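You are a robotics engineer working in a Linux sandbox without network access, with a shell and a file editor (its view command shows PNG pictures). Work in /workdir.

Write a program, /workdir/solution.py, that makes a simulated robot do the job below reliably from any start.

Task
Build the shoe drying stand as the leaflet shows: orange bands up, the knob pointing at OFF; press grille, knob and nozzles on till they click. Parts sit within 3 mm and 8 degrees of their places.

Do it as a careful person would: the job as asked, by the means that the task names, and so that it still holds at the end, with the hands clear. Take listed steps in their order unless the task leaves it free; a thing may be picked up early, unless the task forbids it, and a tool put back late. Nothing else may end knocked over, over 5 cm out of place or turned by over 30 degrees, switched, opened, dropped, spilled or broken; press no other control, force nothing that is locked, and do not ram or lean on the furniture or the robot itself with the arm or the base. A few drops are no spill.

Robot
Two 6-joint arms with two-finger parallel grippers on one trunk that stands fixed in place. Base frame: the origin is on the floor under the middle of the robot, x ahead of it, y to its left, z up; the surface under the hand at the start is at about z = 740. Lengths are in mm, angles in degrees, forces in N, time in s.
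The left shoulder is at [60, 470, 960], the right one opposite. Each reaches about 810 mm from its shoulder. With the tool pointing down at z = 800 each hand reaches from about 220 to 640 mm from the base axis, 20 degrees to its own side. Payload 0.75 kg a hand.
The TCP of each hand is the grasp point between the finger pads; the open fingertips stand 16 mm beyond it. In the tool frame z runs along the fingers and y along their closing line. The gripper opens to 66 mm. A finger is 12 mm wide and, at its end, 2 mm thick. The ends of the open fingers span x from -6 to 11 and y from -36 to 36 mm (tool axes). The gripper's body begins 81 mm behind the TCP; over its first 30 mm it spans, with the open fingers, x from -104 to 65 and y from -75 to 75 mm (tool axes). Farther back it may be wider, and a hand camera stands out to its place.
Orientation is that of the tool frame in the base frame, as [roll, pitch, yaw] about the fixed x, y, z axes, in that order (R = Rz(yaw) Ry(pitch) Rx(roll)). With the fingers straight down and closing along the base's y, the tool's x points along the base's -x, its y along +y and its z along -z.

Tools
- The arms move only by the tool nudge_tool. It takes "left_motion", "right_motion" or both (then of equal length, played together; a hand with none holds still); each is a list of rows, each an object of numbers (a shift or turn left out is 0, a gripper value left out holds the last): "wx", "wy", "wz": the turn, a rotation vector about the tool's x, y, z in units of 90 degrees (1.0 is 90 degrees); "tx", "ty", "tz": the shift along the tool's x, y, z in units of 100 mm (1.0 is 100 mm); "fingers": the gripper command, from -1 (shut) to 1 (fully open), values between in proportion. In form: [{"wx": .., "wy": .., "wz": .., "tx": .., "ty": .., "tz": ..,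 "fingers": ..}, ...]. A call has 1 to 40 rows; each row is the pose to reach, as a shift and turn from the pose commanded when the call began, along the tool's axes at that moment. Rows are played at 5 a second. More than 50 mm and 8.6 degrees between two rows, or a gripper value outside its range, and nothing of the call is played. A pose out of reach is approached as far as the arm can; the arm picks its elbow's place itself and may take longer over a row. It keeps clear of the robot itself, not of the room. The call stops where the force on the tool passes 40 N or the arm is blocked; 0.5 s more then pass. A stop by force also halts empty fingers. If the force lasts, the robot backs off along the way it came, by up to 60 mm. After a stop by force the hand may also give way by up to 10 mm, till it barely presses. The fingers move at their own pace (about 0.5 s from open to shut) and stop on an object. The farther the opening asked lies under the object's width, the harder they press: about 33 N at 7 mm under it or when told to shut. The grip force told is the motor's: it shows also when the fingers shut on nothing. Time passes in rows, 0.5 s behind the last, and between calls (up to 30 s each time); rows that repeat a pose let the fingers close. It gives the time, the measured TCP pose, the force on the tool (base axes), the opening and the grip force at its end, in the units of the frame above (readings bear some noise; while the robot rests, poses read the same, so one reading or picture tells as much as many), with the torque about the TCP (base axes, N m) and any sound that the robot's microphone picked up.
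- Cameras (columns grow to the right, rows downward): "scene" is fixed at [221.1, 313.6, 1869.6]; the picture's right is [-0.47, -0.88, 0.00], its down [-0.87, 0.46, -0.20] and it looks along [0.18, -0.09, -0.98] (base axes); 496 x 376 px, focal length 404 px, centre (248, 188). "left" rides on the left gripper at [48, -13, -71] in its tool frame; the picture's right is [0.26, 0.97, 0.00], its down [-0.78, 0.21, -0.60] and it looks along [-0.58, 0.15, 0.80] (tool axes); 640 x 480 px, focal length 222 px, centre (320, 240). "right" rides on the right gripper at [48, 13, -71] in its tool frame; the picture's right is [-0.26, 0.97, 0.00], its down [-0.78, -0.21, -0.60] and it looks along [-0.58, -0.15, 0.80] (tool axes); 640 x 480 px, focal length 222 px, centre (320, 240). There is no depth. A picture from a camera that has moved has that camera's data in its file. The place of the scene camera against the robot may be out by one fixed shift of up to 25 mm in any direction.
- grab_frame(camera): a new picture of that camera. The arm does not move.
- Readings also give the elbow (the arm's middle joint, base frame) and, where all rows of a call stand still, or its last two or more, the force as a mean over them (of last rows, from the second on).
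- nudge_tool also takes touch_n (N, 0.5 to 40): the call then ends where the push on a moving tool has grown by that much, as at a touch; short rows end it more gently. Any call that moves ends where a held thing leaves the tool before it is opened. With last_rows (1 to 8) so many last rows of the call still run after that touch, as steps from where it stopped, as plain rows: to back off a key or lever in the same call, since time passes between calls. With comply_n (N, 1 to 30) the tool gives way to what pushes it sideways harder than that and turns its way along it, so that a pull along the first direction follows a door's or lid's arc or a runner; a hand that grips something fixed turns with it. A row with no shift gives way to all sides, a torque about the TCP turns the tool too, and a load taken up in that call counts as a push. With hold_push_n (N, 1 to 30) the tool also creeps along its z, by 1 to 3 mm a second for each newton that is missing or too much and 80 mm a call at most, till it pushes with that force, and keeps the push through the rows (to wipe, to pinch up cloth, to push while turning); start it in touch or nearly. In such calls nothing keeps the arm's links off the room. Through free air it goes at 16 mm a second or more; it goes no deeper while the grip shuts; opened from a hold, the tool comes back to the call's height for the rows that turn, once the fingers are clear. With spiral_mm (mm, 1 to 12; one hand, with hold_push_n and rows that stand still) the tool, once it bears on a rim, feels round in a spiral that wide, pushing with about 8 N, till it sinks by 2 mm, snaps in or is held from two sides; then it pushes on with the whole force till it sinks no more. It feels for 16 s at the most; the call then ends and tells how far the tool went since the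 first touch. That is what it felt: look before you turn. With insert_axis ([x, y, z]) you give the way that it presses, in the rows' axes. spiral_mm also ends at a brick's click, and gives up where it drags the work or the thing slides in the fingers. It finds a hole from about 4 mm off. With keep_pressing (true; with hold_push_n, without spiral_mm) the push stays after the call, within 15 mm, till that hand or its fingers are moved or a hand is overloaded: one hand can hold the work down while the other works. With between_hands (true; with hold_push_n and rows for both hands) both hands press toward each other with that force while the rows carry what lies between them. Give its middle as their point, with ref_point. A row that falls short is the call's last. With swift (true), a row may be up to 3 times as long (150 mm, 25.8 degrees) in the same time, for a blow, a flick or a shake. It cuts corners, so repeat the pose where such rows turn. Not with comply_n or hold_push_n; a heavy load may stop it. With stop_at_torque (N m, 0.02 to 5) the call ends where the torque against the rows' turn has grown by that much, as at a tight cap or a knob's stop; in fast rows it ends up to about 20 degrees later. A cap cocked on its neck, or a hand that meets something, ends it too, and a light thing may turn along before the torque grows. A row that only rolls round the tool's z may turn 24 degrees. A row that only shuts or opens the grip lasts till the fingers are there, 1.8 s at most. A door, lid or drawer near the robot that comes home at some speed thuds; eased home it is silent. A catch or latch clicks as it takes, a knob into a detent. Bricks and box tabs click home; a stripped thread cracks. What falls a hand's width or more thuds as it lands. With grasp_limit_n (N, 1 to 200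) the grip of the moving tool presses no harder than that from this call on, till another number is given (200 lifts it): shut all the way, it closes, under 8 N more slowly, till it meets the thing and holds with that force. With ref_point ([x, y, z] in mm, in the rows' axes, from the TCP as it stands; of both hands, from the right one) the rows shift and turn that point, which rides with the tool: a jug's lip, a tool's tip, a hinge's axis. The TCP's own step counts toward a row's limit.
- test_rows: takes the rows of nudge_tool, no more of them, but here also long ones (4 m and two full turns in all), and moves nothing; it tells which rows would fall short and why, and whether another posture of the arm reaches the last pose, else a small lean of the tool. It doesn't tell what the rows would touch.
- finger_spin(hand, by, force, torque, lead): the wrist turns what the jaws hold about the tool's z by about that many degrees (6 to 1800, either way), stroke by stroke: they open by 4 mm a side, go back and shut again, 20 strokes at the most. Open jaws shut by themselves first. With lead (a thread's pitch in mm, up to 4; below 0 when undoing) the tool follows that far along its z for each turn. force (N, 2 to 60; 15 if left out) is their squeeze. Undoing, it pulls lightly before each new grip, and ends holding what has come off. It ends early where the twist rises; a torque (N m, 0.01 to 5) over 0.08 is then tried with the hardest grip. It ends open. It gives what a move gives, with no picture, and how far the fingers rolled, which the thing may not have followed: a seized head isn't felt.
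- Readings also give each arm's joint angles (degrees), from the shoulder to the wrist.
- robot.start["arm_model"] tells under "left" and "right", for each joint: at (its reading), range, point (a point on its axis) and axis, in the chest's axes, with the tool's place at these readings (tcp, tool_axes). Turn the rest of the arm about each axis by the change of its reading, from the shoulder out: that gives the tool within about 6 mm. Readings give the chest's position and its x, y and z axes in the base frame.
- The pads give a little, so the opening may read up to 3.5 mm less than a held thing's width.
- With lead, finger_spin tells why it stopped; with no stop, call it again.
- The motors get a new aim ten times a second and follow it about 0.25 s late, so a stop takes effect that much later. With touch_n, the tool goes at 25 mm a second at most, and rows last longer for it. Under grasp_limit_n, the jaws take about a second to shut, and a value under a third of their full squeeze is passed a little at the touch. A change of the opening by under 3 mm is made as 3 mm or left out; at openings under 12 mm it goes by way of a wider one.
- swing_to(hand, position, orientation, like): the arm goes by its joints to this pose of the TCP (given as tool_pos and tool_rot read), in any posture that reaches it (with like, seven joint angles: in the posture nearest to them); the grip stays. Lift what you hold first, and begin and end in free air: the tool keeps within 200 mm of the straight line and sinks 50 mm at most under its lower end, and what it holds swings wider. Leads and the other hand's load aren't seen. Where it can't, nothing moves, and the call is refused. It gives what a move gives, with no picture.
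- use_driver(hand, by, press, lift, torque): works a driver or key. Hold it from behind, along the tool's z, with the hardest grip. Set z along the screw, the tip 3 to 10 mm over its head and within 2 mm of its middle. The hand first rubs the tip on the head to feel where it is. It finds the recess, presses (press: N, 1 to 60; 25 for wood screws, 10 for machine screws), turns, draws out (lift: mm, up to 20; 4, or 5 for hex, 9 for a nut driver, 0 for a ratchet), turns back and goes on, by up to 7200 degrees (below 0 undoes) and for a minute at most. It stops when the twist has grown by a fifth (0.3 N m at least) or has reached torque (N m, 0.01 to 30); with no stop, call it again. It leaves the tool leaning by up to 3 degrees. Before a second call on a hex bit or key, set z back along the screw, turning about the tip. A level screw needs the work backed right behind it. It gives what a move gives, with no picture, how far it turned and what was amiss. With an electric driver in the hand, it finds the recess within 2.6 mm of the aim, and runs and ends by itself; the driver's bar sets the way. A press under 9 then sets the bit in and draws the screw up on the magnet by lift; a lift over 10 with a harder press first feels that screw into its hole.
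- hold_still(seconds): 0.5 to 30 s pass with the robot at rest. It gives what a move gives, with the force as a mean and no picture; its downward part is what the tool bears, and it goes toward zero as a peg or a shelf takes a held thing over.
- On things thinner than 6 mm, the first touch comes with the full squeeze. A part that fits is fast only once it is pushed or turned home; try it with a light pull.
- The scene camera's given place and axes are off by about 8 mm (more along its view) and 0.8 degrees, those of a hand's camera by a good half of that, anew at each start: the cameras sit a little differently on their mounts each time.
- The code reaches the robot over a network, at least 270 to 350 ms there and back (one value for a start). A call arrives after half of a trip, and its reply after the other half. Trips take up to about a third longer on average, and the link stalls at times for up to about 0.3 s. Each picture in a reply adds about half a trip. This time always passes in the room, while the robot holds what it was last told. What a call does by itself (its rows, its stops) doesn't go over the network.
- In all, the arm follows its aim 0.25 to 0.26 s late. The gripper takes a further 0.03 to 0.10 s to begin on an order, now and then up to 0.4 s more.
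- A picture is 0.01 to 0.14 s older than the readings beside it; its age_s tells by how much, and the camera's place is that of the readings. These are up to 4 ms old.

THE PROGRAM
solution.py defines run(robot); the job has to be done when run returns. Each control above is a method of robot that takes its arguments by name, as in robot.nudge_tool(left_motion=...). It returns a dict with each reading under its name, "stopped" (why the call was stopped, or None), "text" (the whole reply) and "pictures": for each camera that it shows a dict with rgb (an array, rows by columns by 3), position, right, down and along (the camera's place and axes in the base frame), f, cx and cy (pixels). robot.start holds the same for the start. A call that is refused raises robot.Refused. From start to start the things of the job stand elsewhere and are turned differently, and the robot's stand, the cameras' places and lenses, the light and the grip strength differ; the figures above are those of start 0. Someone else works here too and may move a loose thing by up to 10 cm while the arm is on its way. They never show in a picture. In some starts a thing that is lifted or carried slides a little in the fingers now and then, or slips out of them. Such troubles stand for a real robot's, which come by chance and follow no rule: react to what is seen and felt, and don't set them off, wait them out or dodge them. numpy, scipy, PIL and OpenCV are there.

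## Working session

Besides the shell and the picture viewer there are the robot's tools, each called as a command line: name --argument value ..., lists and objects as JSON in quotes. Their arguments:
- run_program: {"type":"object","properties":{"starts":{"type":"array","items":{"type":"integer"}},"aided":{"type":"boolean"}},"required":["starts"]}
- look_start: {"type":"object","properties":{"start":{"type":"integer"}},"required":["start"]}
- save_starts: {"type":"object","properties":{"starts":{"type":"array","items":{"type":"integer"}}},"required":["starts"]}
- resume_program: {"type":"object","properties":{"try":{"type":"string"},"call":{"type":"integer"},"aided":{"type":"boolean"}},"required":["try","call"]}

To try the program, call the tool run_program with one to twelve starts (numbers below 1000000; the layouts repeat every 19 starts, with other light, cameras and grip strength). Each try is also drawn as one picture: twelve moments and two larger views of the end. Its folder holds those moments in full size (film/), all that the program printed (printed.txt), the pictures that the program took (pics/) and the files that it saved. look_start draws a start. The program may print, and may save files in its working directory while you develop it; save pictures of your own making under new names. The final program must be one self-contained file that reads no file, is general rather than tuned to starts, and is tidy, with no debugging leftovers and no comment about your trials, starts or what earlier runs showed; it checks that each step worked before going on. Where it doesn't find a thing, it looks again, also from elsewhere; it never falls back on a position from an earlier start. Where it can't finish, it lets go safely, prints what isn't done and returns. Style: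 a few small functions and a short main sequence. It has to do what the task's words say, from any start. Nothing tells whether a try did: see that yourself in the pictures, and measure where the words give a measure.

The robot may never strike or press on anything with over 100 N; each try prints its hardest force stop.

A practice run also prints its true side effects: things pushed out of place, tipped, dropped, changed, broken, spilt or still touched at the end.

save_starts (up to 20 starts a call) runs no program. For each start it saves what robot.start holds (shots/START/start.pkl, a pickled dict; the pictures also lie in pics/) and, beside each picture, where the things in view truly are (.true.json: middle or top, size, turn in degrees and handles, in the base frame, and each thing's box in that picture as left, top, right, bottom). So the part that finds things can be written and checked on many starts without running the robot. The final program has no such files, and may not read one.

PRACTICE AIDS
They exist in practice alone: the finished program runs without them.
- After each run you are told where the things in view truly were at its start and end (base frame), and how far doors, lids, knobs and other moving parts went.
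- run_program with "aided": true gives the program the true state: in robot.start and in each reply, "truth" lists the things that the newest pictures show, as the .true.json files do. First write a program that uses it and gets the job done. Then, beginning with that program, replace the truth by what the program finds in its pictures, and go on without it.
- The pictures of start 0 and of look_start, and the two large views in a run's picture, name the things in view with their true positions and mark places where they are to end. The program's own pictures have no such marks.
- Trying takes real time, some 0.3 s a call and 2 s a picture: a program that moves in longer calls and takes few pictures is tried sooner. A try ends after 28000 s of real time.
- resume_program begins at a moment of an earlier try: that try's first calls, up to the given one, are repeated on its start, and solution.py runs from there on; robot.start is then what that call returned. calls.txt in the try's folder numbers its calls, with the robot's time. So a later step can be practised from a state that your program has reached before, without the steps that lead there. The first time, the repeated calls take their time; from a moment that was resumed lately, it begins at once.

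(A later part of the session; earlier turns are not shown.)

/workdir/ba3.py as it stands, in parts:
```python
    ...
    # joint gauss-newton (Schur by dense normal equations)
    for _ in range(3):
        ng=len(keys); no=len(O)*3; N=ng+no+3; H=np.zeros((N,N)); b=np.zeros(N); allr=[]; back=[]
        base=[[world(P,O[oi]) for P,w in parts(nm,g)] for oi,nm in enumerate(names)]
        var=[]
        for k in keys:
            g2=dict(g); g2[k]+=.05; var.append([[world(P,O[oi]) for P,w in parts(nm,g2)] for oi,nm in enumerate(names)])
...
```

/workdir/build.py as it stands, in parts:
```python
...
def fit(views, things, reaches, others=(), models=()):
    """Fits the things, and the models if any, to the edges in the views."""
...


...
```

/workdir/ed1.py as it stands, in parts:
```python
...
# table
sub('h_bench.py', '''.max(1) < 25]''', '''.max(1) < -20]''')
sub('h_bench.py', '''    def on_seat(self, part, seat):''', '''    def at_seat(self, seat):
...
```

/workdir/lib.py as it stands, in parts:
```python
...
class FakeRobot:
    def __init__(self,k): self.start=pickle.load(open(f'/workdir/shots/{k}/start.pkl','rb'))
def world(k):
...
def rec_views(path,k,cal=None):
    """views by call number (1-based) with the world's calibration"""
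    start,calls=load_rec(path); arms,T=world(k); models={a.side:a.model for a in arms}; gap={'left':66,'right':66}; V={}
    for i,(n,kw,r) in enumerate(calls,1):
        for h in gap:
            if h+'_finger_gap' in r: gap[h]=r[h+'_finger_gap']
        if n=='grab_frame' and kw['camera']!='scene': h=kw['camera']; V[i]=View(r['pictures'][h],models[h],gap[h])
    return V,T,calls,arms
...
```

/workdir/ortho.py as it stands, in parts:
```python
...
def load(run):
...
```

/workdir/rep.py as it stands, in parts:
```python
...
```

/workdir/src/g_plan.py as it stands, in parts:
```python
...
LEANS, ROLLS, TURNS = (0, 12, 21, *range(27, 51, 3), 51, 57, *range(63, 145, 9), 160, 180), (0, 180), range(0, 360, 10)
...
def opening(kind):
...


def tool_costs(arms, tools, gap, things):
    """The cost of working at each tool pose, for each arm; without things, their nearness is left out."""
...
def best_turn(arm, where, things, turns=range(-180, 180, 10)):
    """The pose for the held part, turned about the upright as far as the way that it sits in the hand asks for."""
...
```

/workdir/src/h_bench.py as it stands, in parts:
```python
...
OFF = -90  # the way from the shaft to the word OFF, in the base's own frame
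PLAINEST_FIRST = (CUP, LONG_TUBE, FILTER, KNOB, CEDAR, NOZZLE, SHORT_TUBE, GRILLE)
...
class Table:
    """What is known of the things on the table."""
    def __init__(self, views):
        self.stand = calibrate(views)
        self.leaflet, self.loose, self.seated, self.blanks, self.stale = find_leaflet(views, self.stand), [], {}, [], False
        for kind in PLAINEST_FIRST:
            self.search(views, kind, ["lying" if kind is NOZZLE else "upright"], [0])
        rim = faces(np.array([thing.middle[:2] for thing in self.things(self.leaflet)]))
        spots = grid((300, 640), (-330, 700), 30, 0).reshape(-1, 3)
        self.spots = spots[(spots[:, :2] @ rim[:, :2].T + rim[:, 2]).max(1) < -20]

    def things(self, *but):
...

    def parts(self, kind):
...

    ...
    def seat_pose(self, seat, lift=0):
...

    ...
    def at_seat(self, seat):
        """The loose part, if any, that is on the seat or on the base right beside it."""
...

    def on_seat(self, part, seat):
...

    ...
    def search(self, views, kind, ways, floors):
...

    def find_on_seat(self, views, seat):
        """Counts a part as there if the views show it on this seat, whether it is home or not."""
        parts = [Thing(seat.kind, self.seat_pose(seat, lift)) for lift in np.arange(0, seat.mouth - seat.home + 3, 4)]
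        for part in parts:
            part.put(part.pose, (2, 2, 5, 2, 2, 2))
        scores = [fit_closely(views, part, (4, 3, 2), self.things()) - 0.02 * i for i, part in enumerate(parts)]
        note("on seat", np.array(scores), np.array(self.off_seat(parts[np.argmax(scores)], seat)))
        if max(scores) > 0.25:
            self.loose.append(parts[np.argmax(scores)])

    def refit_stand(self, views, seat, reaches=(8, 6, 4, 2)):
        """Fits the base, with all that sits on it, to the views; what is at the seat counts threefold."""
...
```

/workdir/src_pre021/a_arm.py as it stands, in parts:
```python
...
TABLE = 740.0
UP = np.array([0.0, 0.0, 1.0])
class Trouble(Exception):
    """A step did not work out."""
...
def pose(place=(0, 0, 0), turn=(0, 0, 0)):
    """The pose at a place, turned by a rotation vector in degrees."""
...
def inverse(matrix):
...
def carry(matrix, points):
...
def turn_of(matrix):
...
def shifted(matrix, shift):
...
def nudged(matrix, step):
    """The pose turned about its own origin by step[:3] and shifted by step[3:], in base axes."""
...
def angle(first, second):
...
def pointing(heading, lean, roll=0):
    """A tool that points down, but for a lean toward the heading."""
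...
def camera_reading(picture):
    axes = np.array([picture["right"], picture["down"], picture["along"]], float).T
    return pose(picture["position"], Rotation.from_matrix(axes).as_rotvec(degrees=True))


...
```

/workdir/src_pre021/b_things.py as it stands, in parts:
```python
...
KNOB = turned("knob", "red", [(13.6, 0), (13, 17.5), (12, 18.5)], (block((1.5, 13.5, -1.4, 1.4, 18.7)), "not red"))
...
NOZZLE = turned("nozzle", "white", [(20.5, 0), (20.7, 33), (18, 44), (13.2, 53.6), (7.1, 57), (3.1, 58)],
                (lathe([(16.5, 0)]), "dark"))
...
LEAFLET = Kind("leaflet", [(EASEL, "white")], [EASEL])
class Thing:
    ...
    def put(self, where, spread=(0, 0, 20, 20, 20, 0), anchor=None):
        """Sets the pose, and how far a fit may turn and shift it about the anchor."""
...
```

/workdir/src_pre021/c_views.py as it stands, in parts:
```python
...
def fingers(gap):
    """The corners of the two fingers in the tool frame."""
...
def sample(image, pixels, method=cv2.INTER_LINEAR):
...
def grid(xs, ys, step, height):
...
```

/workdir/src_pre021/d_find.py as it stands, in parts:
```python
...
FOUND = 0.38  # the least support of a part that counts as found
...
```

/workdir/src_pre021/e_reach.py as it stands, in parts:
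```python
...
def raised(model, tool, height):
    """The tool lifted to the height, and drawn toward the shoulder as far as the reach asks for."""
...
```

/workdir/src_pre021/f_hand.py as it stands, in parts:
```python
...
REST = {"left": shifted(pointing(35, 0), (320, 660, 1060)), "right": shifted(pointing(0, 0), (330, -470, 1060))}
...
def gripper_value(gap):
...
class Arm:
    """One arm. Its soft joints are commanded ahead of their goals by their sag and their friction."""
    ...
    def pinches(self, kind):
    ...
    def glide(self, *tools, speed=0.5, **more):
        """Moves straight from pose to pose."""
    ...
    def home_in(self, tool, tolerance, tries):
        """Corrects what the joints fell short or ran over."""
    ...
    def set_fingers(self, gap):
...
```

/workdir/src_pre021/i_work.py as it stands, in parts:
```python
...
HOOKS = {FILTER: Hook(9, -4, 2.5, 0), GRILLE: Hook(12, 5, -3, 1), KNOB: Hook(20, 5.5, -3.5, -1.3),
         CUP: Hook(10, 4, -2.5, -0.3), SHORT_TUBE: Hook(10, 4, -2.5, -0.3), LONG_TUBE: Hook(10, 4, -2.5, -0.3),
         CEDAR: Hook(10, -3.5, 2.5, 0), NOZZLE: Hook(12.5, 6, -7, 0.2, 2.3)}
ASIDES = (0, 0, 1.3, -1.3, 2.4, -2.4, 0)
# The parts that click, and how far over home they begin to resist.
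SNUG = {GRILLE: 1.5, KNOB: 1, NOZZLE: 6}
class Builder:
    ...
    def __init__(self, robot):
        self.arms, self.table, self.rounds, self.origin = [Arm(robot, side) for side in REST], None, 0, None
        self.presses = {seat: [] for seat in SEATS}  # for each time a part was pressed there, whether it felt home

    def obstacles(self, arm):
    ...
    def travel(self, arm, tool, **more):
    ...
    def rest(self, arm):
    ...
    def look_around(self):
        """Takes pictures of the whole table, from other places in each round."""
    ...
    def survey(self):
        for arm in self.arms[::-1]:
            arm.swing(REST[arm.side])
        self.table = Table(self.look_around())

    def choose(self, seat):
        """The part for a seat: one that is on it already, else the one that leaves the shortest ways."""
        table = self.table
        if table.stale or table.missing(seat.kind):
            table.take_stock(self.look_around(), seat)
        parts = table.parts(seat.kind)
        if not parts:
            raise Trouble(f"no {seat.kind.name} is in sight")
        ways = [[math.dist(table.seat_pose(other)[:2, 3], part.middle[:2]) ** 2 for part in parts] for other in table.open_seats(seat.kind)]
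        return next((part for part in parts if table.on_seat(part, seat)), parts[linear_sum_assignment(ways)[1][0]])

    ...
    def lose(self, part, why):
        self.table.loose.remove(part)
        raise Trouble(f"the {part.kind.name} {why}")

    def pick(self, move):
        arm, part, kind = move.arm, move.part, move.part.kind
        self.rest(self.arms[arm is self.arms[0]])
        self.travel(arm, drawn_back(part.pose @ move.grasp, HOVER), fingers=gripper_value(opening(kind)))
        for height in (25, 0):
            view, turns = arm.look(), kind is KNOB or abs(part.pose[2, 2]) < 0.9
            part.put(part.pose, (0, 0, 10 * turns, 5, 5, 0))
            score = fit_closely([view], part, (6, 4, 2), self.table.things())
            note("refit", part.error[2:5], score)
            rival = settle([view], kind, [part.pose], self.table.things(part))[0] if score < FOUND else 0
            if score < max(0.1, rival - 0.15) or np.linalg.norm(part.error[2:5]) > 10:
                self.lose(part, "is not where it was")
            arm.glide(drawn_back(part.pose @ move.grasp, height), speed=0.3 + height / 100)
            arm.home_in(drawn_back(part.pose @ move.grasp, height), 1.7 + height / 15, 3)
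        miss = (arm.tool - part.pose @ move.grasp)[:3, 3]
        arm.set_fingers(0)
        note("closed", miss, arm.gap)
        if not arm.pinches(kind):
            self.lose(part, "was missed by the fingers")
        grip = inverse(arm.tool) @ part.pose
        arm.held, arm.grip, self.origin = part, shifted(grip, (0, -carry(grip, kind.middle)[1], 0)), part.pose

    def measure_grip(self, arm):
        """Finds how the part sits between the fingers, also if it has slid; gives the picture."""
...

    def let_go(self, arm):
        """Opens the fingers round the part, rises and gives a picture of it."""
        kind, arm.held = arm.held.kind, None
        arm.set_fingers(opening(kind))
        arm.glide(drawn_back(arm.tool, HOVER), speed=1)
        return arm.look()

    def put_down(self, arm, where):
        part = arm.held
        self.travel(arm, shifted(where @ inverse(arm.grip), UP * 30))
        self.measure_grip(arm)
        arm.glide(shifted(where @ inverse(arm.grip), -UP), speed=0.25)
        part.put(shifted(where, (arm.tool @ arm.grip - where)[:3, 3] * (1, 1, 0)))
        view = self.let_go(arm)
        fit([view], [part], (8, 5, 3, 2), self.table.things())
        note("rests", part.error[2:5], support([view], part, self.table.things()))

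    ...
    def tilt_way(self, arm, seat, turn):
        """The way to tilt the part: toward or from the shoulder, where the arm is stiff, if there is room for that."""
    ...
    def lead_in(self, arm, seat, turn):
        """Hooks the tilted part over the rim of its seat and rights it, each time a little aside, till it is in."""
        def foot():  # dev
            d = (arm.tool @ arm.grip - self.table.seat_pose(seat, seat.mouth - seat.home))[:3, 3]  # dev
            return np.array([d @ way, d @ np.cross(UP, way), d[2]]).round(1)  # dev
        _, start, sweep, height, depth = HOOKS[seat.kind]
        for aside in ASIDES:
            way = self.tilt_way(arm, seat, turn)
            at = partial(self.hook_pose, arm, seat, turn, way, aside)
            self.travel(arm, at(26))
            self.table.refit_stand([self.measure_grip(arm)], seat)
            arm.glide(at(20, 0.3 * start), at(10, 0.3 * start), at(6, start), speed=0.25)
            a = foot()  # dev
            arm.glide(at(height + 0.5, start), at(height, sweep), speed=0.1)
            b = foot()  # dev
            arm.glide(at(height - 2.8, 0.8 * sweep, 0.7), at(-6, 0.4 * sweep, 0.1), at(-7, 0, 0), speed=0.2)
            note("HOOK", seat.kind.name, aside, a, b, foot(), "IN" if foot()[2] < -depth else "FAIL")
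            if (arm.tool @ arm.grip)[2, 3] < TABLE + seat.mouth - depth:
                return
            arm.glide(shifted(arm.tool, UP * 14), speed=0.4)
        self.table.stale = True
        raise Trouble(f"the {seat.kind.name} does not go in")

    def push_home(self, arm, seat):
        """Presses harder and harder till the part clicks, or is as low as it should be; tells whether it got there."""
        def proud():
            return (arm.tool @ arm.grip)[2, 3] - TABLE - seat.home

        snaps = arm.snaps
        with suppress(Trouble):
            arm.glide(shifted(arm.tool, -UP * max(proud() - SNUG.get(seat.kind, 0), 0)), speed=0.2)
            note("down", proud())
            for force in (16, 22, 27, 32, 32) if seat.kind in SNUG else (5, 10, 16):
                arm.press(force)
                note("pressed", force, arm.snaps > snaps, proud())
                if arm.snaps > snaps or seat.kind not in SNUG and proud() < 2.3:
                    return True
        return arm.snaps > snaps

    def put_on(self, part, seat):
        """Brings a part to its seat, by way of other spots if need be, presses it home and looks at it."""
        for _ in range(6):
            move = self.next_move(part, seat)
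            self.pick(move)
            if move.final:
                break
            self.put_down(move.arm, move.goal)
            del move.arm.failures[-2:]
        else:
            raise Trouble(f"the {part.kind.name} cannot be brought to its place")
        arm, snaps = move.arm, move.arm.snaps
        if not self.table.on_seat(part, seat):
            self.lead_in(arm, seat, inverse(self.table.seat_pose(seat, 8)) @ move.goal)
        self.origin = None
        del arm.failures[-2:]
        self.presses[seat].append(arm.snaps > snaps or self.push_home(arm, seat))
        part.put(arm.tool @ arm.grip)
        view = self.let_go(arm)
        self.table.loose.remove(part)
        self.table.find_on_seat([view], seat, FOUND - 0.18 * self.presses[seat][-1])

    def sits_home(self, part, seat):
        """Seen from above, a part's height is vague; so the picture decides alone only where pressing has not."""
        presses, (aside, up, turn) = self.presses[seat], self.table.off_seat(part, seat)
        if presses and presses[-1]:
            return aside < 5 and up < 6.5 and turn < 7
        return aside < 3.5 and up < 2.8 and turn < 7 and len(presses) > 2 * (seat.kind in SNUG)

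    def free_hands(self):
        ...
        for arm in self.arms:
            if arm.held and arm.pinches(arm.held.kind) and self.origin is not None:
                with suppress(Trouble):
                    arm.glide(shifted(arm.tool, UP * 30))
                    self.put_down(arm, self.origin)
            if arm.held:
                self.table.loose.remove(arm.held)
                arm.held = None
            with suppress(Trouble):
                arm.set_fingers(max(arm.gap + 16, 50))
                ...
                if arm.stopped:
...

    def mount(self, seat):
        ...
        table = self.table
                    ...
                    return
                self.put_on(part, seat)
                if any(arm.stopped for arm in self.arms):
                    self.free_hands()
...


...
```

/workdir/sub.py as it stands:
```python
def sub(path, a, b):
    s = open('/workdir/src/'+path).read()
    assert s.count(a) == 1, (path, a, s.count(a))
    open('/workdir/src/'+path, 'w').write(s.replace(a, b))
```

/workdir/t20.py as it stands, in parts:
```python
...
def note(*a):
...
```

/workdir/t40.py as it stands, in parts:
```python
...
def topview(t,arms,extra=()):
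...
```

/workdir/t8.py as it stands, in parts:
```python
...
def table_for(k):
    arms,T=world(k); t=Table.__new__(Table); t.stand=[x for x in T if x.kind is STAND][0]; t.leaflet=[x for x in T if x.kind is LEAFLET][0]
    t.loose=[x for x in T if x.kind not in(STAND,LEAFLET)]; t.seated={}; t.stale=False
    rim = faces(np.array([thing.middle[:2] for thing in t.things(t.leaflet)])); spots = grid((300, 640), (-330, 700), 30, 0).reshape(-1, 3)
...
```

```bash
cd /workdir; grep -h "HOOK" runs/020*/log.txt runs/016*/log.txt | grep -B1 -A1 FAIL | cut -c1-150 | head -70; python rep.py 020 | cut -c1-900
```

```text
284 t662 HOOK cedar insert 0 [-3.6 -0.6  5.4] [2.8 1.6 0.1] [ 0.5  0.7 -7.4] IN
321 t748 HOOK cedar insert 0 [-3.4 -1.   4.6] [ 2.6 -0.7  0.3] [-0.6  1.1 -1.1] FAIL
327 t760 HOOK cedar insert 0 [-2.1  1.   4.6] [ 3.4  0.9 -0.1] [-0.6 -0.7 -1.2] FAIL
333 t771 HOOK cedar insert 1.30 [-3.3  0.5  5.5] [ 2.5  2.6 -0.1] [-1.3  0.9 -1.1] FAIL
339 t783 HOOK cedar insert -1.30 [-3.9 -1.1  6.2] [ 2.5 -2.2  0.5] [-0.6 -2.6 -0.3] FAIL
345 t794 HOOK cedar insert 2.40 [-3.2  2.9  5.9] [2.5 2.9 0.9] [-0.5  2.3 -1.2] FAIL
351 t806 HOOK cedar insert -2.40 [-3.3 -0.9  5.6] [ 2.1 -3.3  0.2] [-0.6 -4.4 -1.3] FAIL
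357 t818 HOOK cedar insert 0 [-3.2 -0.1  6.6] [ 2.6  0.9 -0. ] [-0.6 -0.3 -1.6] FAIL
418 t991 HOOK cedar insert 0 [-3.9 -0.9  7.3] [ 2.8 -1.  -0. ] [ 1.   0.3 -6.9] IN
--
526 t1361 HOOK nozzle 0 [ 8.4 -1.  11.2] [-4.4  0.4  1.7] [ 0.3 -0.7 -7.3] IN
745 t2057 HOOK nozzle 0 [6.3 1.7 5.5] [-4.4  0.7  4.8] [ 1.9 -1.5  2.1] FAIL
751 t2073 HOOK nozzle 0 [5.5 2.  4.9] [-5.7  1.2 -0.9] [ 0.7  0.7 -3.9] IN
--
264 t640 HOOK long tube 0 [ 6.7 -0.8  2.7] [-0.6  0.1 -1.4] [-0.5  1.  -7.8] IN
282 t685 HOOK cedar insert 0 [-4.8 -0.1 10.8] [-0.9  0.2 10. ] [-4.  -0.9  7.1] FAIL
288 t700 HOOK cedar insert 0 [-3.4 -1.5  4.8] [ 2.5  0.  -1. ] [-0.6 -1.  -7.2] IN
--
69 t206 HOOK grille 0 [5.5 0.4 8. ] [-0.1  0.2  1.3] [ 0.3  0.  -6.1] IN
90 t251 HOOK knob 0 [5.  0.2 9.4] [3.  1.  0.2] [-2.8  2.2  0.6] FAIL
96 t265 HOOK knob 0 [5.7 1.4 8.9] [3.6 1.4 0.6] [-2.5  2.5  1.2] FAIL
102 t279 HOOK knob 1.30 [4.9 2.3 8. ] [2.6 2.1 1. ] [-2.9  4.   1.4] FAIL
108 t293 HOOK knob -1.30 [ 5.3 -1.2  8.4] [-0.8 -1.  -1.8] [-1.  -1.4 -6.2] IN
--
436 t1056 HOOK nozzle 0 [ 4.5 -0.   8.8] [-3.5 -0.6 -2.4] [-0.1  0.6 -4.2] IN
53 t168 HOOK filter 0 [-3.   0.8  9.1] [2.3 0.6 1.4] [ 3.9 -0.  -1.5] FAIL
59 t179 HOOK filter 0 [-4.8 -0.1  9.3] [ 1.6 -0.1 -0.3] [ 0.6 -0.3 -4.9] IN
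--
96 t252 HOOK knob 0 [7.1 0.5 9.1] [-1.  -0.3 -2.3] [-0.2 -0.1 -6.6] IN
164 t437 HOOK drip cup 0 [ 3.9 -1.   8. ] [-1.1 -0.6  0.9] [-0.9 -0.  -2.1] FAIL
170 t449 HOOK drip cup 0 [ 4.4 -0.7  7.9] [-0.7 -0.2  0.9] [-1.3 -0.4 -1. ] FAIL
176 t461 HOOK drip cup 1.30 [3.5 1.7 9.5] [-1.6  0.6  0.8] [-0.7 -0.2 -2.3] FAIL
182 t473 HOOK drip cup -1.30 [ 4.  -2.   8.1] [-1.1 -0.7  1.2] [-0.4 -0.1 -2.5] FAIL
188 t485 HOOK drip cup 2.40 [3.5 2.8 9.6] [-1.1  0.7  0.7] [-1.  -0.1 -2.2] FAIL
194 t497 HOOK drip cup -2.40 [ 3.3 -1.7  8.5] [-0.7 -0.6  0.3] [-1.  -0.4 -1.8] FAIL
200 t509 HOOK drip cup 0 [ 4.  -0.3  8.8] [-0.5 -0.6  0.4] [ 0.2 -0.5 -6.3] IN
--
505 t1298 HOOK cedar insert 0 [-3.4  0.1  7.1] [1.2 1.  1.1] [ 1.6  0.2 -7.3] IN
555 t1418 HOOK nozzle 0 [ 5.1  1.6 11.7] [-1.3  1.9  3.3] [-2.2  1.7  1.4] FAIL
561 t1430 HOOK nozzle 0 [ 3.8 -1.5 10. ] [-3.  -0.4  1.9] [-1.1 -0.2 -3.9] IN
582 t1480 HOOK nozzle 0 [ 4.9 -0.8  9.4] [-2.7 -0.7  1.8] [ 0.6 -1.  -3.2] FAIL
588 t1492 HOOK nozzle 0 [ 6.4 -1.9 11.6] [ 0.4 -0.5  8.3] [ 2.3 -0.   0.2] FAIL
594 t1505 HOOK nozzle 1.30 [4.9 0.4 9.6] [-1.8  0.9  1.7] [ 0.4 -0.6 -4.3] IN
--
372 t901 HOOK cedar insert 0 [-2.5 -1.3  7.5] [ 3.  -0.9 -1.3] [ 1.9 -1.  -7.9] IN
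389 t940 HOOK nozzle 0 [6.5 0.4 8.8] [-1.  -2.4  5.1] [ 0.4 -2.4 -0.4] FAIL
395 t952 HOOK nozzle 0 [ 6.3 -2.   9.6] [-0.1 -2.2  3.9] [ 0.3 -1.8  0.6] FAIL
401 t965 HOOK nozzle 1.30 [6.  0.  9.2] [ 0.3  1.1 -0.2] [ 1.9 -1.3 -1. ] FAIL
407 t977 HOOK nozzle -1.30 [ 6.9 -0.4  9.1] [-0.9 -2.   4.5] [ 0.6 -3.1  0.5] FAIL
413 t990 HOOK nozzle 2.40 [6.7 0.7 8.9] [-1.4 -0.3  7.3] [0.6 1.6 0.2] FAIL
419 t1002 HOOK nozzle -2.40 [ 6.9 -4.  10.4] [-1.  -4.2  5.7] [ 0.4 -3.5  0.9] FAIL
425 t1015 HOOK nozzle 0 [6.1 0.  9.3] [-1.  -1.2  3.5] [-0.4 -0.1 -4.7] IN
443 t1058 HOOK nozzle 0 [ 4.1 -1.1  7.5] [ 1.5 -1.3  5.5] [4.5 1.8 1.6] FAIL
449 t1070 HOOK nozzle 0 [2.6 1.6 7. ] [1.7 0.4 5.9] [2.6 1.7 2.5] FAIL
455 t1083 HOOK nozzle 1.30 [ 3.8  1.3 12.3] [-4.5 -0.3  5. ] [-6.2  0.3  1.7] FAIL
461 t1096 HOOK nozzle -1.30 [ 3.5 -1.5 11.2] [-2.6 -2.   4.4] [-2.4 -1.8  0.5] FAIL
467 t1108 HOOK nozzle 2.40 [5.1 1.3 9.1] [-1.2  1.2  0.5] [-2.  -2.5  0.1] FAIL
473 t1121 HOOK nozzle -2.40 [ 3.2 -2.5  6.1] [-0.7 -2.1  3.6] [-0.8 -1.8 -3.8] IN
512 t1212 HOOK nozzle 0 [4.5 0.7 7.5] [-1.   1.4  6.7] [2.9 1.2 4.2] FAIL
518 t1224 HOOK nozzle 0 [5.  0.4 6.6] [-3.  -2.   5.7] [-2.8 -3.7  2.8] FAIL
524 t1237 HOOK nozzle 1.30 [5.9 0.9 8.2] [-2.3 -1.4  4.1] [-3.4 -2.1  3.5] FAIL
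530 t1250 HOOK nozzle -1.30 [ 3.5 -0.7  8.2] [-0.8  1.   6.1] [ 2.1 -0.1  3.4] FAIL
536 t1262 HOOK nozzle 2.40 [6.2 3.1 7.1] [-3.  -0.   6.2] [-3.1 -1.1  3.4] FAIL
542 t1274 HOOK nozzle -2.40 [ 5.5 -3.   6.7] [-0.6 -2.6 -0.3] [-2.5 -3.   1. ] FAIL
548 t1286 HOOK nozzle 0 [ 3.5 -0.5  7.4] [-3.1  0.5  1.1] [ 0.3  0.4 -3.6] IN
603 t1408 HOOK nozzle 0 [4.1 0.1 8.3] [-4.   0.3  1. ] [-0.9  1.1 -4.6] IN
66 t193 HOOK filter 0 [-3.3  0.7  9.2] [ 2.  -0.5  1.1] [ 3.9 -1.  -1.1] FAIL
72 t205 HOOK filter 0 [-4.4  1.4  9.7] [ 0.9 -0.7 -0.5] [ 1.  -0.7 -6.6] IN
--
187 t448 HOOK drip cup 0 [5.7 0.9 6. ] [ 1.1  0.5 -2.1] [ 1.2  0.5 -6.1] IN
020_start19 t1711  filL+. griL+.! knoL+.! driL+. driL+. driL+. driL+. shoL+. shoL+. lonL+. lonL+. cedL+. cedL+. cedL+. cedR> cedLxxxxxxx [358: the cedar insert does not go in] cedL+. nozL+..... nozL {463: left hand out of reach, approached as far as the arm can: ro} [463: the left arm was stopped: out of reach] {464: left hand out of reach, approached as far as the arm can: ro} {466: left hand out of reach, approached as far as the arm can: ro} {469: left hand out of reach, approached as far as the arm can: ro} {470: left hand out of reach, approached as far as the arm can: ro} {471: left hand out of reach, approached as far as the arm can: ro} nozL [506: the nozzle is not where it was] S nozL [547: the nozzle is not where it was] {558: heard: thud} S nozL! nozL> {611: the left wrist leant on something, up to 4 N} {612: the left wrist leant on something, up to 4 N} nozL+! nozL+! nozR+.! 
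020_start22 t1146  filL+. griL+.! knoL+.! driL+. driL [123: the drip cup is not where it was] S driL+. driL+. driR> driL+. shoL+. shoL+. lonL+. lonL+. cedL+. cedL+. cedL+. cedR> cedL+. nozL+! nozL+.! nozL+! nozL> nozL+.! || The stand is built.
020_start26 t1066  filL+. griL+.! knoL+..! driL+. driL+. driL+. driR> driL+. shoL+. shoL+. lonL+. lonR+. cedL+. cedL+. cedR> cedL+. cedR> cedL+. nozL+.! nozL> nozL+.! nozL+.! nozR+.! || The stand is built.
020_start28 t1994  filL+. griL+.! knoR> knoL+! driL+. driL+. driR> driL+. driL+. shoL [201: the short tube is not where it was] S S shoL [245: the short tube is not where it was] S shoL [289: the short tube is not where it was] S shoL+. shoL [346: the short tube is not where it was] S shoL [390: the short tube is not where it was] S shoL [434: the short tube is not where it was] S shoL [478: the short tube is not where it was] S shoL [522: the short tube is not where it was] S shoL [562: the short tube is not where it was] S shoL [606: the short tube is not where it was] S shoL [650: the short tube is not where it was] || Stopped: a short tube could not be fitted. Not fitted: short tube, long tube, long tube, cedar insert, cedar insert, cedar insert, cedar insert, nozzl
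020_start29 t3254  filL+. griL+.! knoL+.! driL+. driL [118: the drip cup is not where it was] S driL+. driL+. driL {204: heard: thud | stopped in row 15 (left hand): the held thing } [204: the left arm was stopped: stopped in row 15 (left hand): the held thin] S driL+. shoR> shoL+. shoL+. lonL+. lonL+. cedL+. cedL+. cedL+. cedL+. nozR+.! nozR> nozL [460: the nozzle is not where it was] S nozR> nozL+..... S nozL> {589: heard: thud} {590: heard: thud} nozL [593: the nozzle is not where it was] S nozL.! S nozR> [691: the nozzle is not where it was] S nozLx+.! S S [830: no nozzle is in sight] S [872: no nozzle is in sight] S [914: no nozzle is in sight] S [956: no nozzle is in sight] S [994: no nozzle is in sight] S [1036: no nozzle is in sight] S [1078: no nozzle is in sight] S [1116: no nozzle is in sight] || Stopped: a nozzle could not be fitted. Not fitted: nozzle.
020_start35 t1070  filL+. griL+! knoL+! driL+. driL+. driR> driL+. driR+. shoL+. shoL+. lonL+... lonR+. cedLx+... cedL+. cedL+. cedR+. nozL+! nozL+! nozR+.! nozR> nozR+.! || The stand is built.
```

```bash
cd /workdir; cat > ed2.py <<'EOF'
from sub import sub
F='i_work.py'
sub(F, '''ASIDES = (0, 0, 1.3, -1.3, 2.4, -2.4, 0)''', '''ASIDES = (0, 0, 0, 1.3, -1.3, -2.4, 2.4, 0)''')
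sub(F, '''        self.arms, self.table, self.rounds, self.origin = [Arm(robot, side) for side in REST], None, 0, None
''', '''        self.arms, self.table, self.rounds = [Arm(robot, side) for side in REST], None, 0
        self.origin = None  # the tool's pose where the held part was taken up, till the part is in its seat
''')
sub(F, '''        self.table = Table(self.look_around())
''', '''        views = self.look_around()
        self.table = Table(views)
        for _ in range(2):
            if any(map(self.table.missing, PLAINEST_FIRST)):
                views += self.look_around()
                self.table.search_all(views)
''')
sub('h_bench.py', '''        for kind in PLAINEST_FIRST:
            self.search(views, kind, ["lying" if kind is NOZZLE else "upright"], [0])
''', '''        self.search_all(views)
''')
sub('h_bench.py', '''    def find_on_seat(''', '''    def search_all(self, views):
        """Searches for the missing parts, resting as they are laid out."""
        for kind in PLAINEST_FIRST:
            self.search(views, kind, ["lying" if kind is NOZZLE else "upright"], [0])

    def find_on_seat(''')
sub(F, '''        return next((part for part in parts if table.on_seat(part, seat)), parts[linear_sum_assignment(ways)[1][0]])''',
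       '''        return table.at_seat(seat) or parts[linear_sum_assignment(ways)[1][0]]''')
sub(F, '''        self.table.loose.remove(part)
        raise Trouble(f"the {part.kind.name} {why}")''', '''        self.table.loose.remove(part)
        self.table.blanks.append(part.middle)
        raise Trouble(f"the {part.kind.name} {why}")''')
sub(F, '''shifted(grip, (0, -carry(grip, kind.middle)[1], 0)), part.pose''', '''shifted(grip, (0, -carry(grip, kind.middle)[1], 0)), arm.tool''')
sub(F, '''    def let_go(self, arm):
        """Opens the fingers round the part, rises and gives a picture of it."""
        kind, arm.held = arm.held.kind, None
        arm.set_fingers(opening(kind))
''', '''    def carry_to(self, arm, tool):
        """Travels with the held part and measures it anew; gives the picture, or None if it has swung in the fingers."""
        axis = arm.grip[:3, 2]
        self.travel(arm, tool)
        view = self.measure_grip(arm)
        return view if angle(axis, arm.grip[:3, 2]) < 6 else None

    def let_go(self, arm, kind):
        """Opens the fingers round a part, rises and gives a picture of it."""
        arm.held = None
        arm.set_fingers(opening(kind))
''')
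sub(F, '''        self.travel(arm, shifted(where @ inverse(arm.grip), UP * 30))
        self.measure_grip(arm)
        arm.glide(''', '''        for _ in range(3):
            where = best_turn(arm, where, self.obstacles(arm))
            if self.carry_to(arm, shifted(where @ inverse(arm.grip), UP * 30)):
                break
        arm.glide(''')
sub(F, '''        view = self.let_go(arm)
        fit([view]''', '''        view = self.let_go(arm, part.kind)
        fit([view]''')
sub(F, '''        _, start, sweep, height, depth = HOOKS[seat.kind]
        for aside in ASIDES:
            way = self.tilt_way(arm, seat, turn)
            at = partial(self.hook_pose, arm, seat, turn, way, aside)
            self.travel(arm, at(26))
            self.table.refit_stand([self.measure_grip(arm)], seat)
''', '''        (_, start, sweep, _, depth), felt = HOOKS[seat.kind], 0
        for count, aside in enumerate(ASIDES):
            above = self.table.seat_pose(seat, 8)
            if seat.kind is not KNOB:
                turn = inverse(above) @ best_turn(arm, above @ turn, self.obstacles(arm))
            way, height = self.tilt_way(arm, seat, turn), HOOKS[seat.kind].height + count % 2 * np.clip(felt, -2, 0)
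            at = partial(self.hook_pose, arm, seat, turn, way, aside)
            if not (view := self.carry_to(arm, at(26))):
                continue
            self.table.refit_stand([view], seat)
''')
sub(F, '''            if (arm.tool @ arm.grip)[2, 3] < TABLE + seat.mouth - depth:
                return
''', '''            felt = (arm.tool @ arm.grip)[2, 3] - TABLE - seat.mouth
            if felt < -depth:
                return
''')
sub(F, '''    def push_home(self, arm, seat):''', '''    def turn_to_off(self, arm, seat):
        """Turns the knob on its shaft till it is seen to point at OFF."""
        for _ in range(4):
            self.measure_grip(arm)
            miss = turn_of(self.table.seat_pose(seat) @ inverse(arm.held.pose))[2]
            note("knob off by", miss)
            if abs(miss) < 1.5:
                break
            arm.glide(nudged(arm.held.pose, np.r_[0, 0, miss, 0, 0, 0]) @ inverse(arm.grip), speed=0.2)

    def push_home(self, arm, seat):''')
sub(F, '''                if arm.snaps > snaps or seat.kind not in SNUG and proud() < 2.3:
                    return True
        return arm.snaps > snaps

    def put_on(self, part, seat):
        """Brings a part to its seat, by way of other spots if need be, presses it home and looks at it."""
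''', '''                if arm.snaps > snaps or proud() < (-4 if seat.kind in SNUG else 2.3):
                    break
        return arm.snaps > snaps if seat.kind in SNUG else proud() < 2.3

    def inspect(self, arm, part, seat):
        """Leaves a part on its seat, and believes only what a new picture shows of it."""
        view = self.let_go(arm, part.kind)
        self.table.loose.remove(part)
        self.table.find_on_seat([view], seat)

    def press_on_top(self, part, seat):
        """Presses a part that is on its seat with the tips of the nearly shut fingers, which cannot slide along it."""
        where = self.table.seat_pose(seat, SNUG[seat.kind] + 2)
        tools = np.array([shifted(pointing(heading, lean, roll), carry(where, 2 * seat.kind.middle)) @ pose((4 if roll else -8, 0, -16))
                          for heading in TURNS for lean in LEANS[1:11] for roll in ROLLS])
        costs = tool_costs(self.arms, tools, 10, self.table.things(part))
        side, best = np.unravel_index(costs.argmin(), costs.shape)
        arm, tool = self.arms[side], tools[best]
        note("on top", arm.side, costs.min(), angle(-tool[:3, 2], UP))
        self.presses[seat].append(False)
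        if np.isfinite(costs.min()):
            self.rest(self.arms[1 - side])
            self.travel(arm, shifted(tool, UP * 40), fingers=gripper_value(10))
            arm.glide(shifted(tool, UP * 14), speed=0.3)
            arm.home_in(shifted(tool, UP * 14), 1.5, 3)
            arm.grip = inverse(tool) @ shifted(where, -2 * UP)
            self.presses[seat][-1] = self.push_home(arm, seat)
            arm.glide(shifted(arm.tool, UP * 15))
            self.inspect(arm, part, seat)

    def put_on(self, part, seat):
        """Brings a part to its seat, by way of other spots if need be, presses it home and looks at it."""
''')
sub(F, '''            self.lead_in(arm, seat, inverse(self.table.seat_pose(seat, 8)) @ move.goal)
        self.origin = None
        del arm.failures[-2:]
        self.presses[seat].append(arm.snaps > snaps or self.push_home(arm, seat))
        part.put(arm.tool @ arm.grip)
        view = self.let_go(arm)
        self.table.loose.remove(part)
        self.table.find_on_seat([view], seat, FOUND - 0.18 * self.presses[seat][-1])
''', '''            self.presses[seat].clear()
            self.lead_in(arm, seat, inverse(self.table.seat_pose(seat, 8)) @ move.goal)
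        self.origin = None
        del arm.failures[-2:]
        if seat.kind is KNOB:
            self.turn_to_off(arm, seat)
        self.presses[seat].append(arm.snaps > snaps or any(self.presses[seat]) and seat.kind in SNUG or self.push_home(arm, seat))
        part.put(arm.tool @ arm.grip)
        self.inspect(arm, part, seat)
''')
sub(F, '''        if presses and presses[-1]:
            return aside < 5 and up < 6.5 and turn < 7
        return aside < 3.5 and up < 2.8 and turn < 7 and len(presses) > 2 * (seat.kind in SNUG)
''', '''        if seat.kind is KNOB and turn > min(3 + 2 * len(presses), 8):
            return False
        if any(presses):
            return aside < 8 if seat.kind in SNUG else aside < 5 and up < 6.5 and turn < 7
        return aside < 3.5 and up < 2.8 and turn < 7 and len(presses) > 2 * (seat.kind in SNUG)

    def put_back(self, arm):
        """Takes the hand back to where it took its part up, as low as the part lets it."""
        lowest = carry(self.origin @ arm.grip, arm.held.kind.corners)[:, 2].min()
        tool = shifted(self.origin, UP * max(TABLE - lowest, 0))
        for _ in range(3):
            with suppress(Trouble):
                arm.glide(raised(arm.model, arm.tool, arm.tool[2, 3] + 30))
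                self.travel(arm, shifted(tool, UP * 30))
                arm.glide(tool, speed=0.25)
                return
''')
sub(F, '''            if arm.held and arm.pinches(arm.held.kind) and self.origin is not None:
                with suppress(Trouble):
                    arm.glide(shifted(arm.tool, UP * 30))
                    self.put_down(arm, self.origin)
            if arm.held:
''', '''            if arm.held:
                if arm.gap > 4 and self.origin is not None:
                    self.put_back(arm)
''')
sub(F, '''                self.put_on(part, seat)
                if any(''', '''                if seat.kind in SNUG and self.presses[seat][::-1][:2] == [False] and table.on_seat(part, seat):
                    self.press_on_top(part, seat)
                else:
                    self.put_on(part, seat)
                if any(''')
EOF
python ed2.py; python - <<'EOF'
import re
s=open('/workdir/src/i_work.py').read()
s=s.replace("self.presses[seat][::-1][:2] == [False] and table.on_seat(part, seat)","len(presses) % 2 and not any(presses) and table.on_seat(part, seat)")
s=s.replace('''        table = self.table
        for _ in range(8):''','''        table, presses = self.table, self.presses[seat]
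        for _ in range(9):''')
open('/workdir/src/i_work.py','w').write(s)
s=open('/workdir/t8.py').read()
s=s.replace("t.stale=False","t.stale=False; t.blanks=[]").replace("< 25]","< -20]")
open('/workdir/t8.py','w').write(s)
EOF
(python t8.py 0 1 2 3 4 5 6 7 8 9 > /tmp/o1.txt 2>&1 &) ; sleep 2; python t8.py 10 11 12 13 14 15 16 17 18 > /tmp/o2.txt 2>&1; sleep 20; cat /tmp/o1.txt /tmp/o2.txt | cut -c1-260
```

```text
0 40s  filL griL knoL driL driL driL driL shoL shoL lonL lonL cedL cedL cedL cedR>L nozL nozL nozL(3,r7) nozR
1 34s  filL griL knoR>L driL driL driR>L driR shoL shoL(5,r15) lonL lonL cedL cedL cedL cedR nozL nozL nozR nozR
2 37s  filL griL knoL driL driL driL driL shoL shoL lonL lonL cedL cedL cedR>L cedR>L nozL nozL nozR>L nozR
3     nozzle [649.  47.] cost 13.8 pick 9.5 bare 8.4 free 5.4 seat 0.3 lean 46 tilt 0.17 room 3.5 ['base', 'long tube'] drop room 40.0
3 34s  filL griL knoL driL driL driL driR>L shoL shoL lonL lonL cedL cedL cedL cedR>L nozL nozL nozL nozL>(14,r4)L
4 33s  filL griL knoL driR>L driL driL driL shoL shoL lonR>L lonL cedL cedR>L cedL cedL nozR nozL>L nozL nozL
5 42s  filL griL knoL driR driL driL driL shoR shoL lonR>L lonL cedR cedL cedL cedL nozR>(6,r19)L nozL nozL nozL
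6 41s  filL griL knoL driL driL driL driL shoL shoR>L lonL lonL cedL cedL cedL cedL nozL nozL nozR>L nozR>L
7     nozzle [625. 377.] cost 9.3 pick 5.6 bare 5.6 free 0.1 seat 0.0 lean 18 tilt 0.00 room 2.7 ['base'] drop room 40.0
7 41s  filL griL knoL driL driL driL driR>L shoL shoL lonL lonR cedL cedL cedR>L cedR>L nozL nozL>(9,r3)L nozL nozR
8 27s  filR>L griL knoL driL driL driR>L driR>L shoL shoL lonL lonR>L cedL cedL cedL cedL nozL nozL nozR>L nozR>L
10     short tube [668. -33.] cost 8.0 pick 4.6 bare 4.6 free 4.6 seat 0.0 lean 57 tilt 0.00 room 40.0 [] drop room 12.5
10     cedar insert [671. 120.] cost 7.7 pick 5.9 bare 3.7 free 1.3 seat 0.3 lean 33 tilt 0.00 room 4.5 ['base'] drop room 8.1
10     nozzle [692. 280.] cost 9.6 pick 5.7 bare 5.7 free 2.3 seat 0.0 lean 22 tilt 0.34 room 7.0 ['base', 'knob'] drop room 40.0
10 46s  filL griL knoL driL driL driL driL shoR>(8,r40)L shoL lonL lonL cedL cedL(8,r5) cedL cedL nozR nozR>L nozL>(10,r7)L nozL
11 45s  filR>L griL knoL driL driL driL driR>L shoL shoR>L lonL lonL cedL cedL cedL cedL nozL nozL>L nozL nozR>L
12     filter [585. -97.] cost 29.9 pick 25.1 bare 0.2 free 0.2 seat 1.3 lean 30 tilt 0.00 room -1.6 ['base', 'long tube'] drop room 13.5
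12     drip cup [ 421. -176.] cost 11.0 pick 0.0 bare 0.0 free 0.0 seat 0.5 lean 0 tilt 0.00 room 21.5 [] drop room 19.7
12     drip cup [ 480. -120.] cost 9.5 pick 0.0 bare 0.0 free 0.0 seat 0.5 lean 48 tilt 0.00 room 6.2 ['cedar insert'] drop room 14.5
12     nozzle [ 676. -126.] cost 17.1 pick 11.5 bare 11.5 free 8.4 seat 0.9 lean 30 tilt 0.50 room 15.9 [] drop room 40.0
12 40s  filR>(30,r-2)L griL(5,r9) kno[!!no grasp of the knob [685. 126.]] driL driL driR>(11,r22)L(9,r6) driR shoL shoR>(5,r40)L lonL lonR cedL cedL cedL cedR nozL nozL>L nozL nozR>(17,r16)R
13 45s  filL griL knoL>L driL driL driR>L driR>(6,r14)L shoL shoR>L lonL lonL cedL cedL cedL cedR(6,r33) nozL nozL nozL nozR
14 36s  filL griL knoL>L driR driR>L driL driL shoL shoL lonL lonL cedL cedL cedL cedL nozR nozR>L nozL nozL
15 36s  filL griL knoL driL driL driL driR>L shoL shoR>L lonL lonL cedL cedL cedL cedR>L nozL nozL>(5,r23)L nozR>L nozR
16     nozzle [686. 190.] cost 10.3 pick 6.9 bare 4.2 free 2.3 seat 0.1 lean 29 tilt -0.17 room 8.2 ['nozzle'] drop room 12.7
16 30s  filL griL knoL driL driL driR>L driR shoL shoL lonL lonR cedL cedL cedL cedR nozL nozL(10,r8) nozR nozR>R
17 29s  filL griL knoL driL driL driL driR shoL shoL lonL lonR cedL cedL cedL cedL nozL nozL nozR>(6,r18)L nozR
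18 20s  filL griL knoR driL driL driL driR shoL shoR>L lonL lonR cedL cedL cedR>L cedR nozL nozL nozR nozR
```

```bash
cd /workdir; tail -3 /tmp/o1.txt | cut -c1-250; cat > t53.py <<'EOF'
from lib import *
from t8 import table_for
from t40 import topview
b=table_for(int(sys.argv[1])); cv2.imwrite('/tmp/a.png',topview(b.table,b.arms)[...,::-1])
EOF
rm -f /tmp/a.png; python t53.py 12; ls shots/12/pics
```

```text
7     nozzle [625. 377.] cost 9.3 pick 5.6 bare 5.6 free 0.1 seat 0.0 lean 18 tilt 0.00 room 2.7 ['base'] drop room 40.0
7 41s  filL griL knoL driL driL driL driR>L shoL shoL lonL lonR cedL cedL cedR>L cedR>L nozL nozL>(9,r3)L nozL nozR
8 27s  filR>L griL knoL driL driL driR>L driR>L shoL shoL lonL lonR>L cedL cedL cedL cedL nozL nozL nozR>L nozR>L
000_left.json
000_left.png
000_left.true.json
000_right.json
000_right.png
000_right.true.json
000_scene.json
000_scene.png
000_scene.true.json
```

View /tmp/a.png

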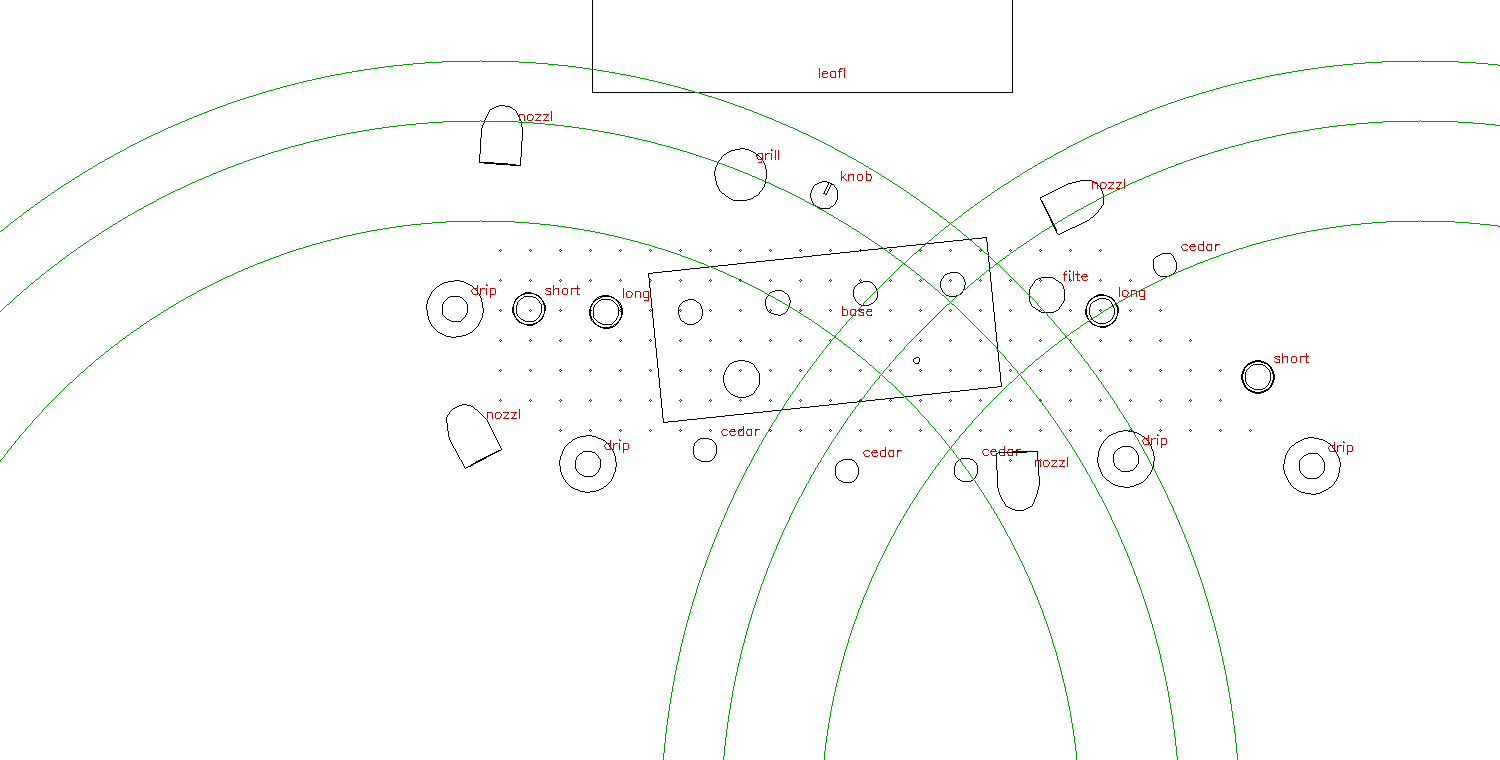

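View /workdir/shots/12/pics/000_scene.png

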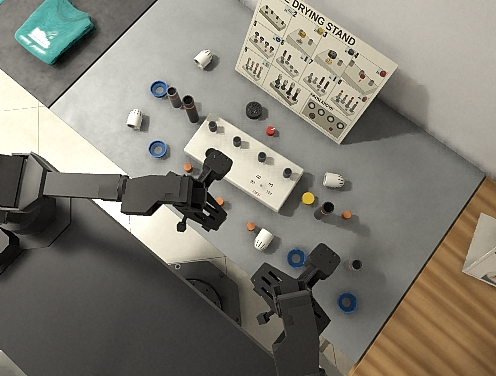

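```bash
cd /workdir; cat > t54.py <<'EOF'
from lib import *
ims=[]
for k in range(19):
    arms,T=world(k); L=[x for x in T if x.kind is LEAFLET][0]; P=np.array([x.middle for x in T if x.kind is not LEAFLET])
    print(k,'leaflet',L.pose[:2,3].round(),'yaw %.1f'%turn_of(L.pose)[2],'x',P[:,0].min().round(),P[:,0].max().round(),'y',P[:,1].min().round(),P[:,1].max().round(),len(P))
    s=pickle.load(open(f'shots/{k}/start.pkl','rb'))['pictures']['scene']
    R=np.array([s['right'],s['down'],s['along']]).T; g=grid((100,900),(-600,1000),4,0)[::-1,::-1]; loc=(g-s['position'])@R; u=loc[...,:2]/loc[...,2:]*s['f']+(s['cx'],s['cy'])
    im=sample(np.array(s['rgb']),u).copy()
    pt=lambda x,y:(int((1000-y)/4),int((900-x)/4))
    cv2.rectangle(im,pt(P[:,0].min(),P[:,1].min()),pt(P[:,0].max(),P[:,1].max()),(255,0,0)); cv2.putText(im,str(k),(5,15),0,.5,(255,255,0),2); ims.append(im)
ims.append(ims[0]*0)
cv2.imwrite('/tmp/a.png',np.vstack([np.hstack(ims[i:i+4]) for i in range(0,20,4)])[...,::-1])
EOF
rm -f /tmp/a.png; python t54.py; cat /tmp/o1.txt | tail -2 | cut -c1-200
```

```text
0 leaflet [676. 256.] yaw -90.0 x 264.0 608.0 y -173.0 739.0 20
1 leaflet [736. 128.] yaw -92.0 x 294.0 674.0 y -255.0 626.0 20
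2 leaflet [724. 316.] yaw -86.0 x 290.0 667.0 y -245.0 746.0 20
3 leaflet [776. 232.] yaw -86.0 x 327.0 704.0 y -198.0 731.0 20
4 leaflet [728. 252.] yaw -90.0 x 286.0 654.0 y -213.0 747.0 20
5 leaflet [632. 236.] yaw -84.0 x 278.0 612.0 y -249.0 733.0 20
6 leaflet [720. 248.] yaw -84.0 x 300.0 793.0 y -118.0 826.0 20
7 leaflet [720. 160.] yaw -94.0 x 296.0 663.0 y -229.0 689.0 20
8 leaflet [708. 120.] yaw -92.0 x 298.0 634.0 y -365.0 587.0 20
9 leaflet [732. 148.] yaw -92.0 x 286.0 672.0 y -221.0 709.0 20
10 leaflet [776. 304.] yaw -90.0 x 312.0 692.0 y -197.0 671.0 20
11 leaflet [652. 312.] yaw -92.0 x 270.0 648.0 y -209.0 735.0 20
12 leaflet [788. 148.] yaw -90.0 x 399.0 745.0 y -362.0 495.0 20
13 leaflet [720. 192.] yaw -92.0 x 307.0 723.0 y -349.0 602.0 20
14 leaflet [736. 108.] yaw -92.0 x 272.0 623.0 y -327.0 569.0 20
15 leaflet [716. 336.] yaw -96.0 x 314.0 746.0 y -241.0 693.0 20
16 leaflet [780. 108.] yaw -86.0 x 316.0 686.0 y -342.0 534.0 20
17 leaflet [724. 168.] yaw -90.0 x 287.0 656.0 y -228.0 582.0 20
18 leaflet [724.  48.] yaw -92.0 x 301.0 653.0 y -323.0 651.0 20
9     nozzle [642. 247.] cost 9.8 pick 6.7 bare 4.4 free 0.4 seat 0.0 lean 29 tilt 0.17 room 5.0 ['base'] drop room 23.5
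9 44s  filL griL knoR>(10,r11)L driL driL driR>L driL shoL shoL lonL lonR>L cedL cedL cedL cedR>L nozL nozL>(10,r5)L nozL nozL
```

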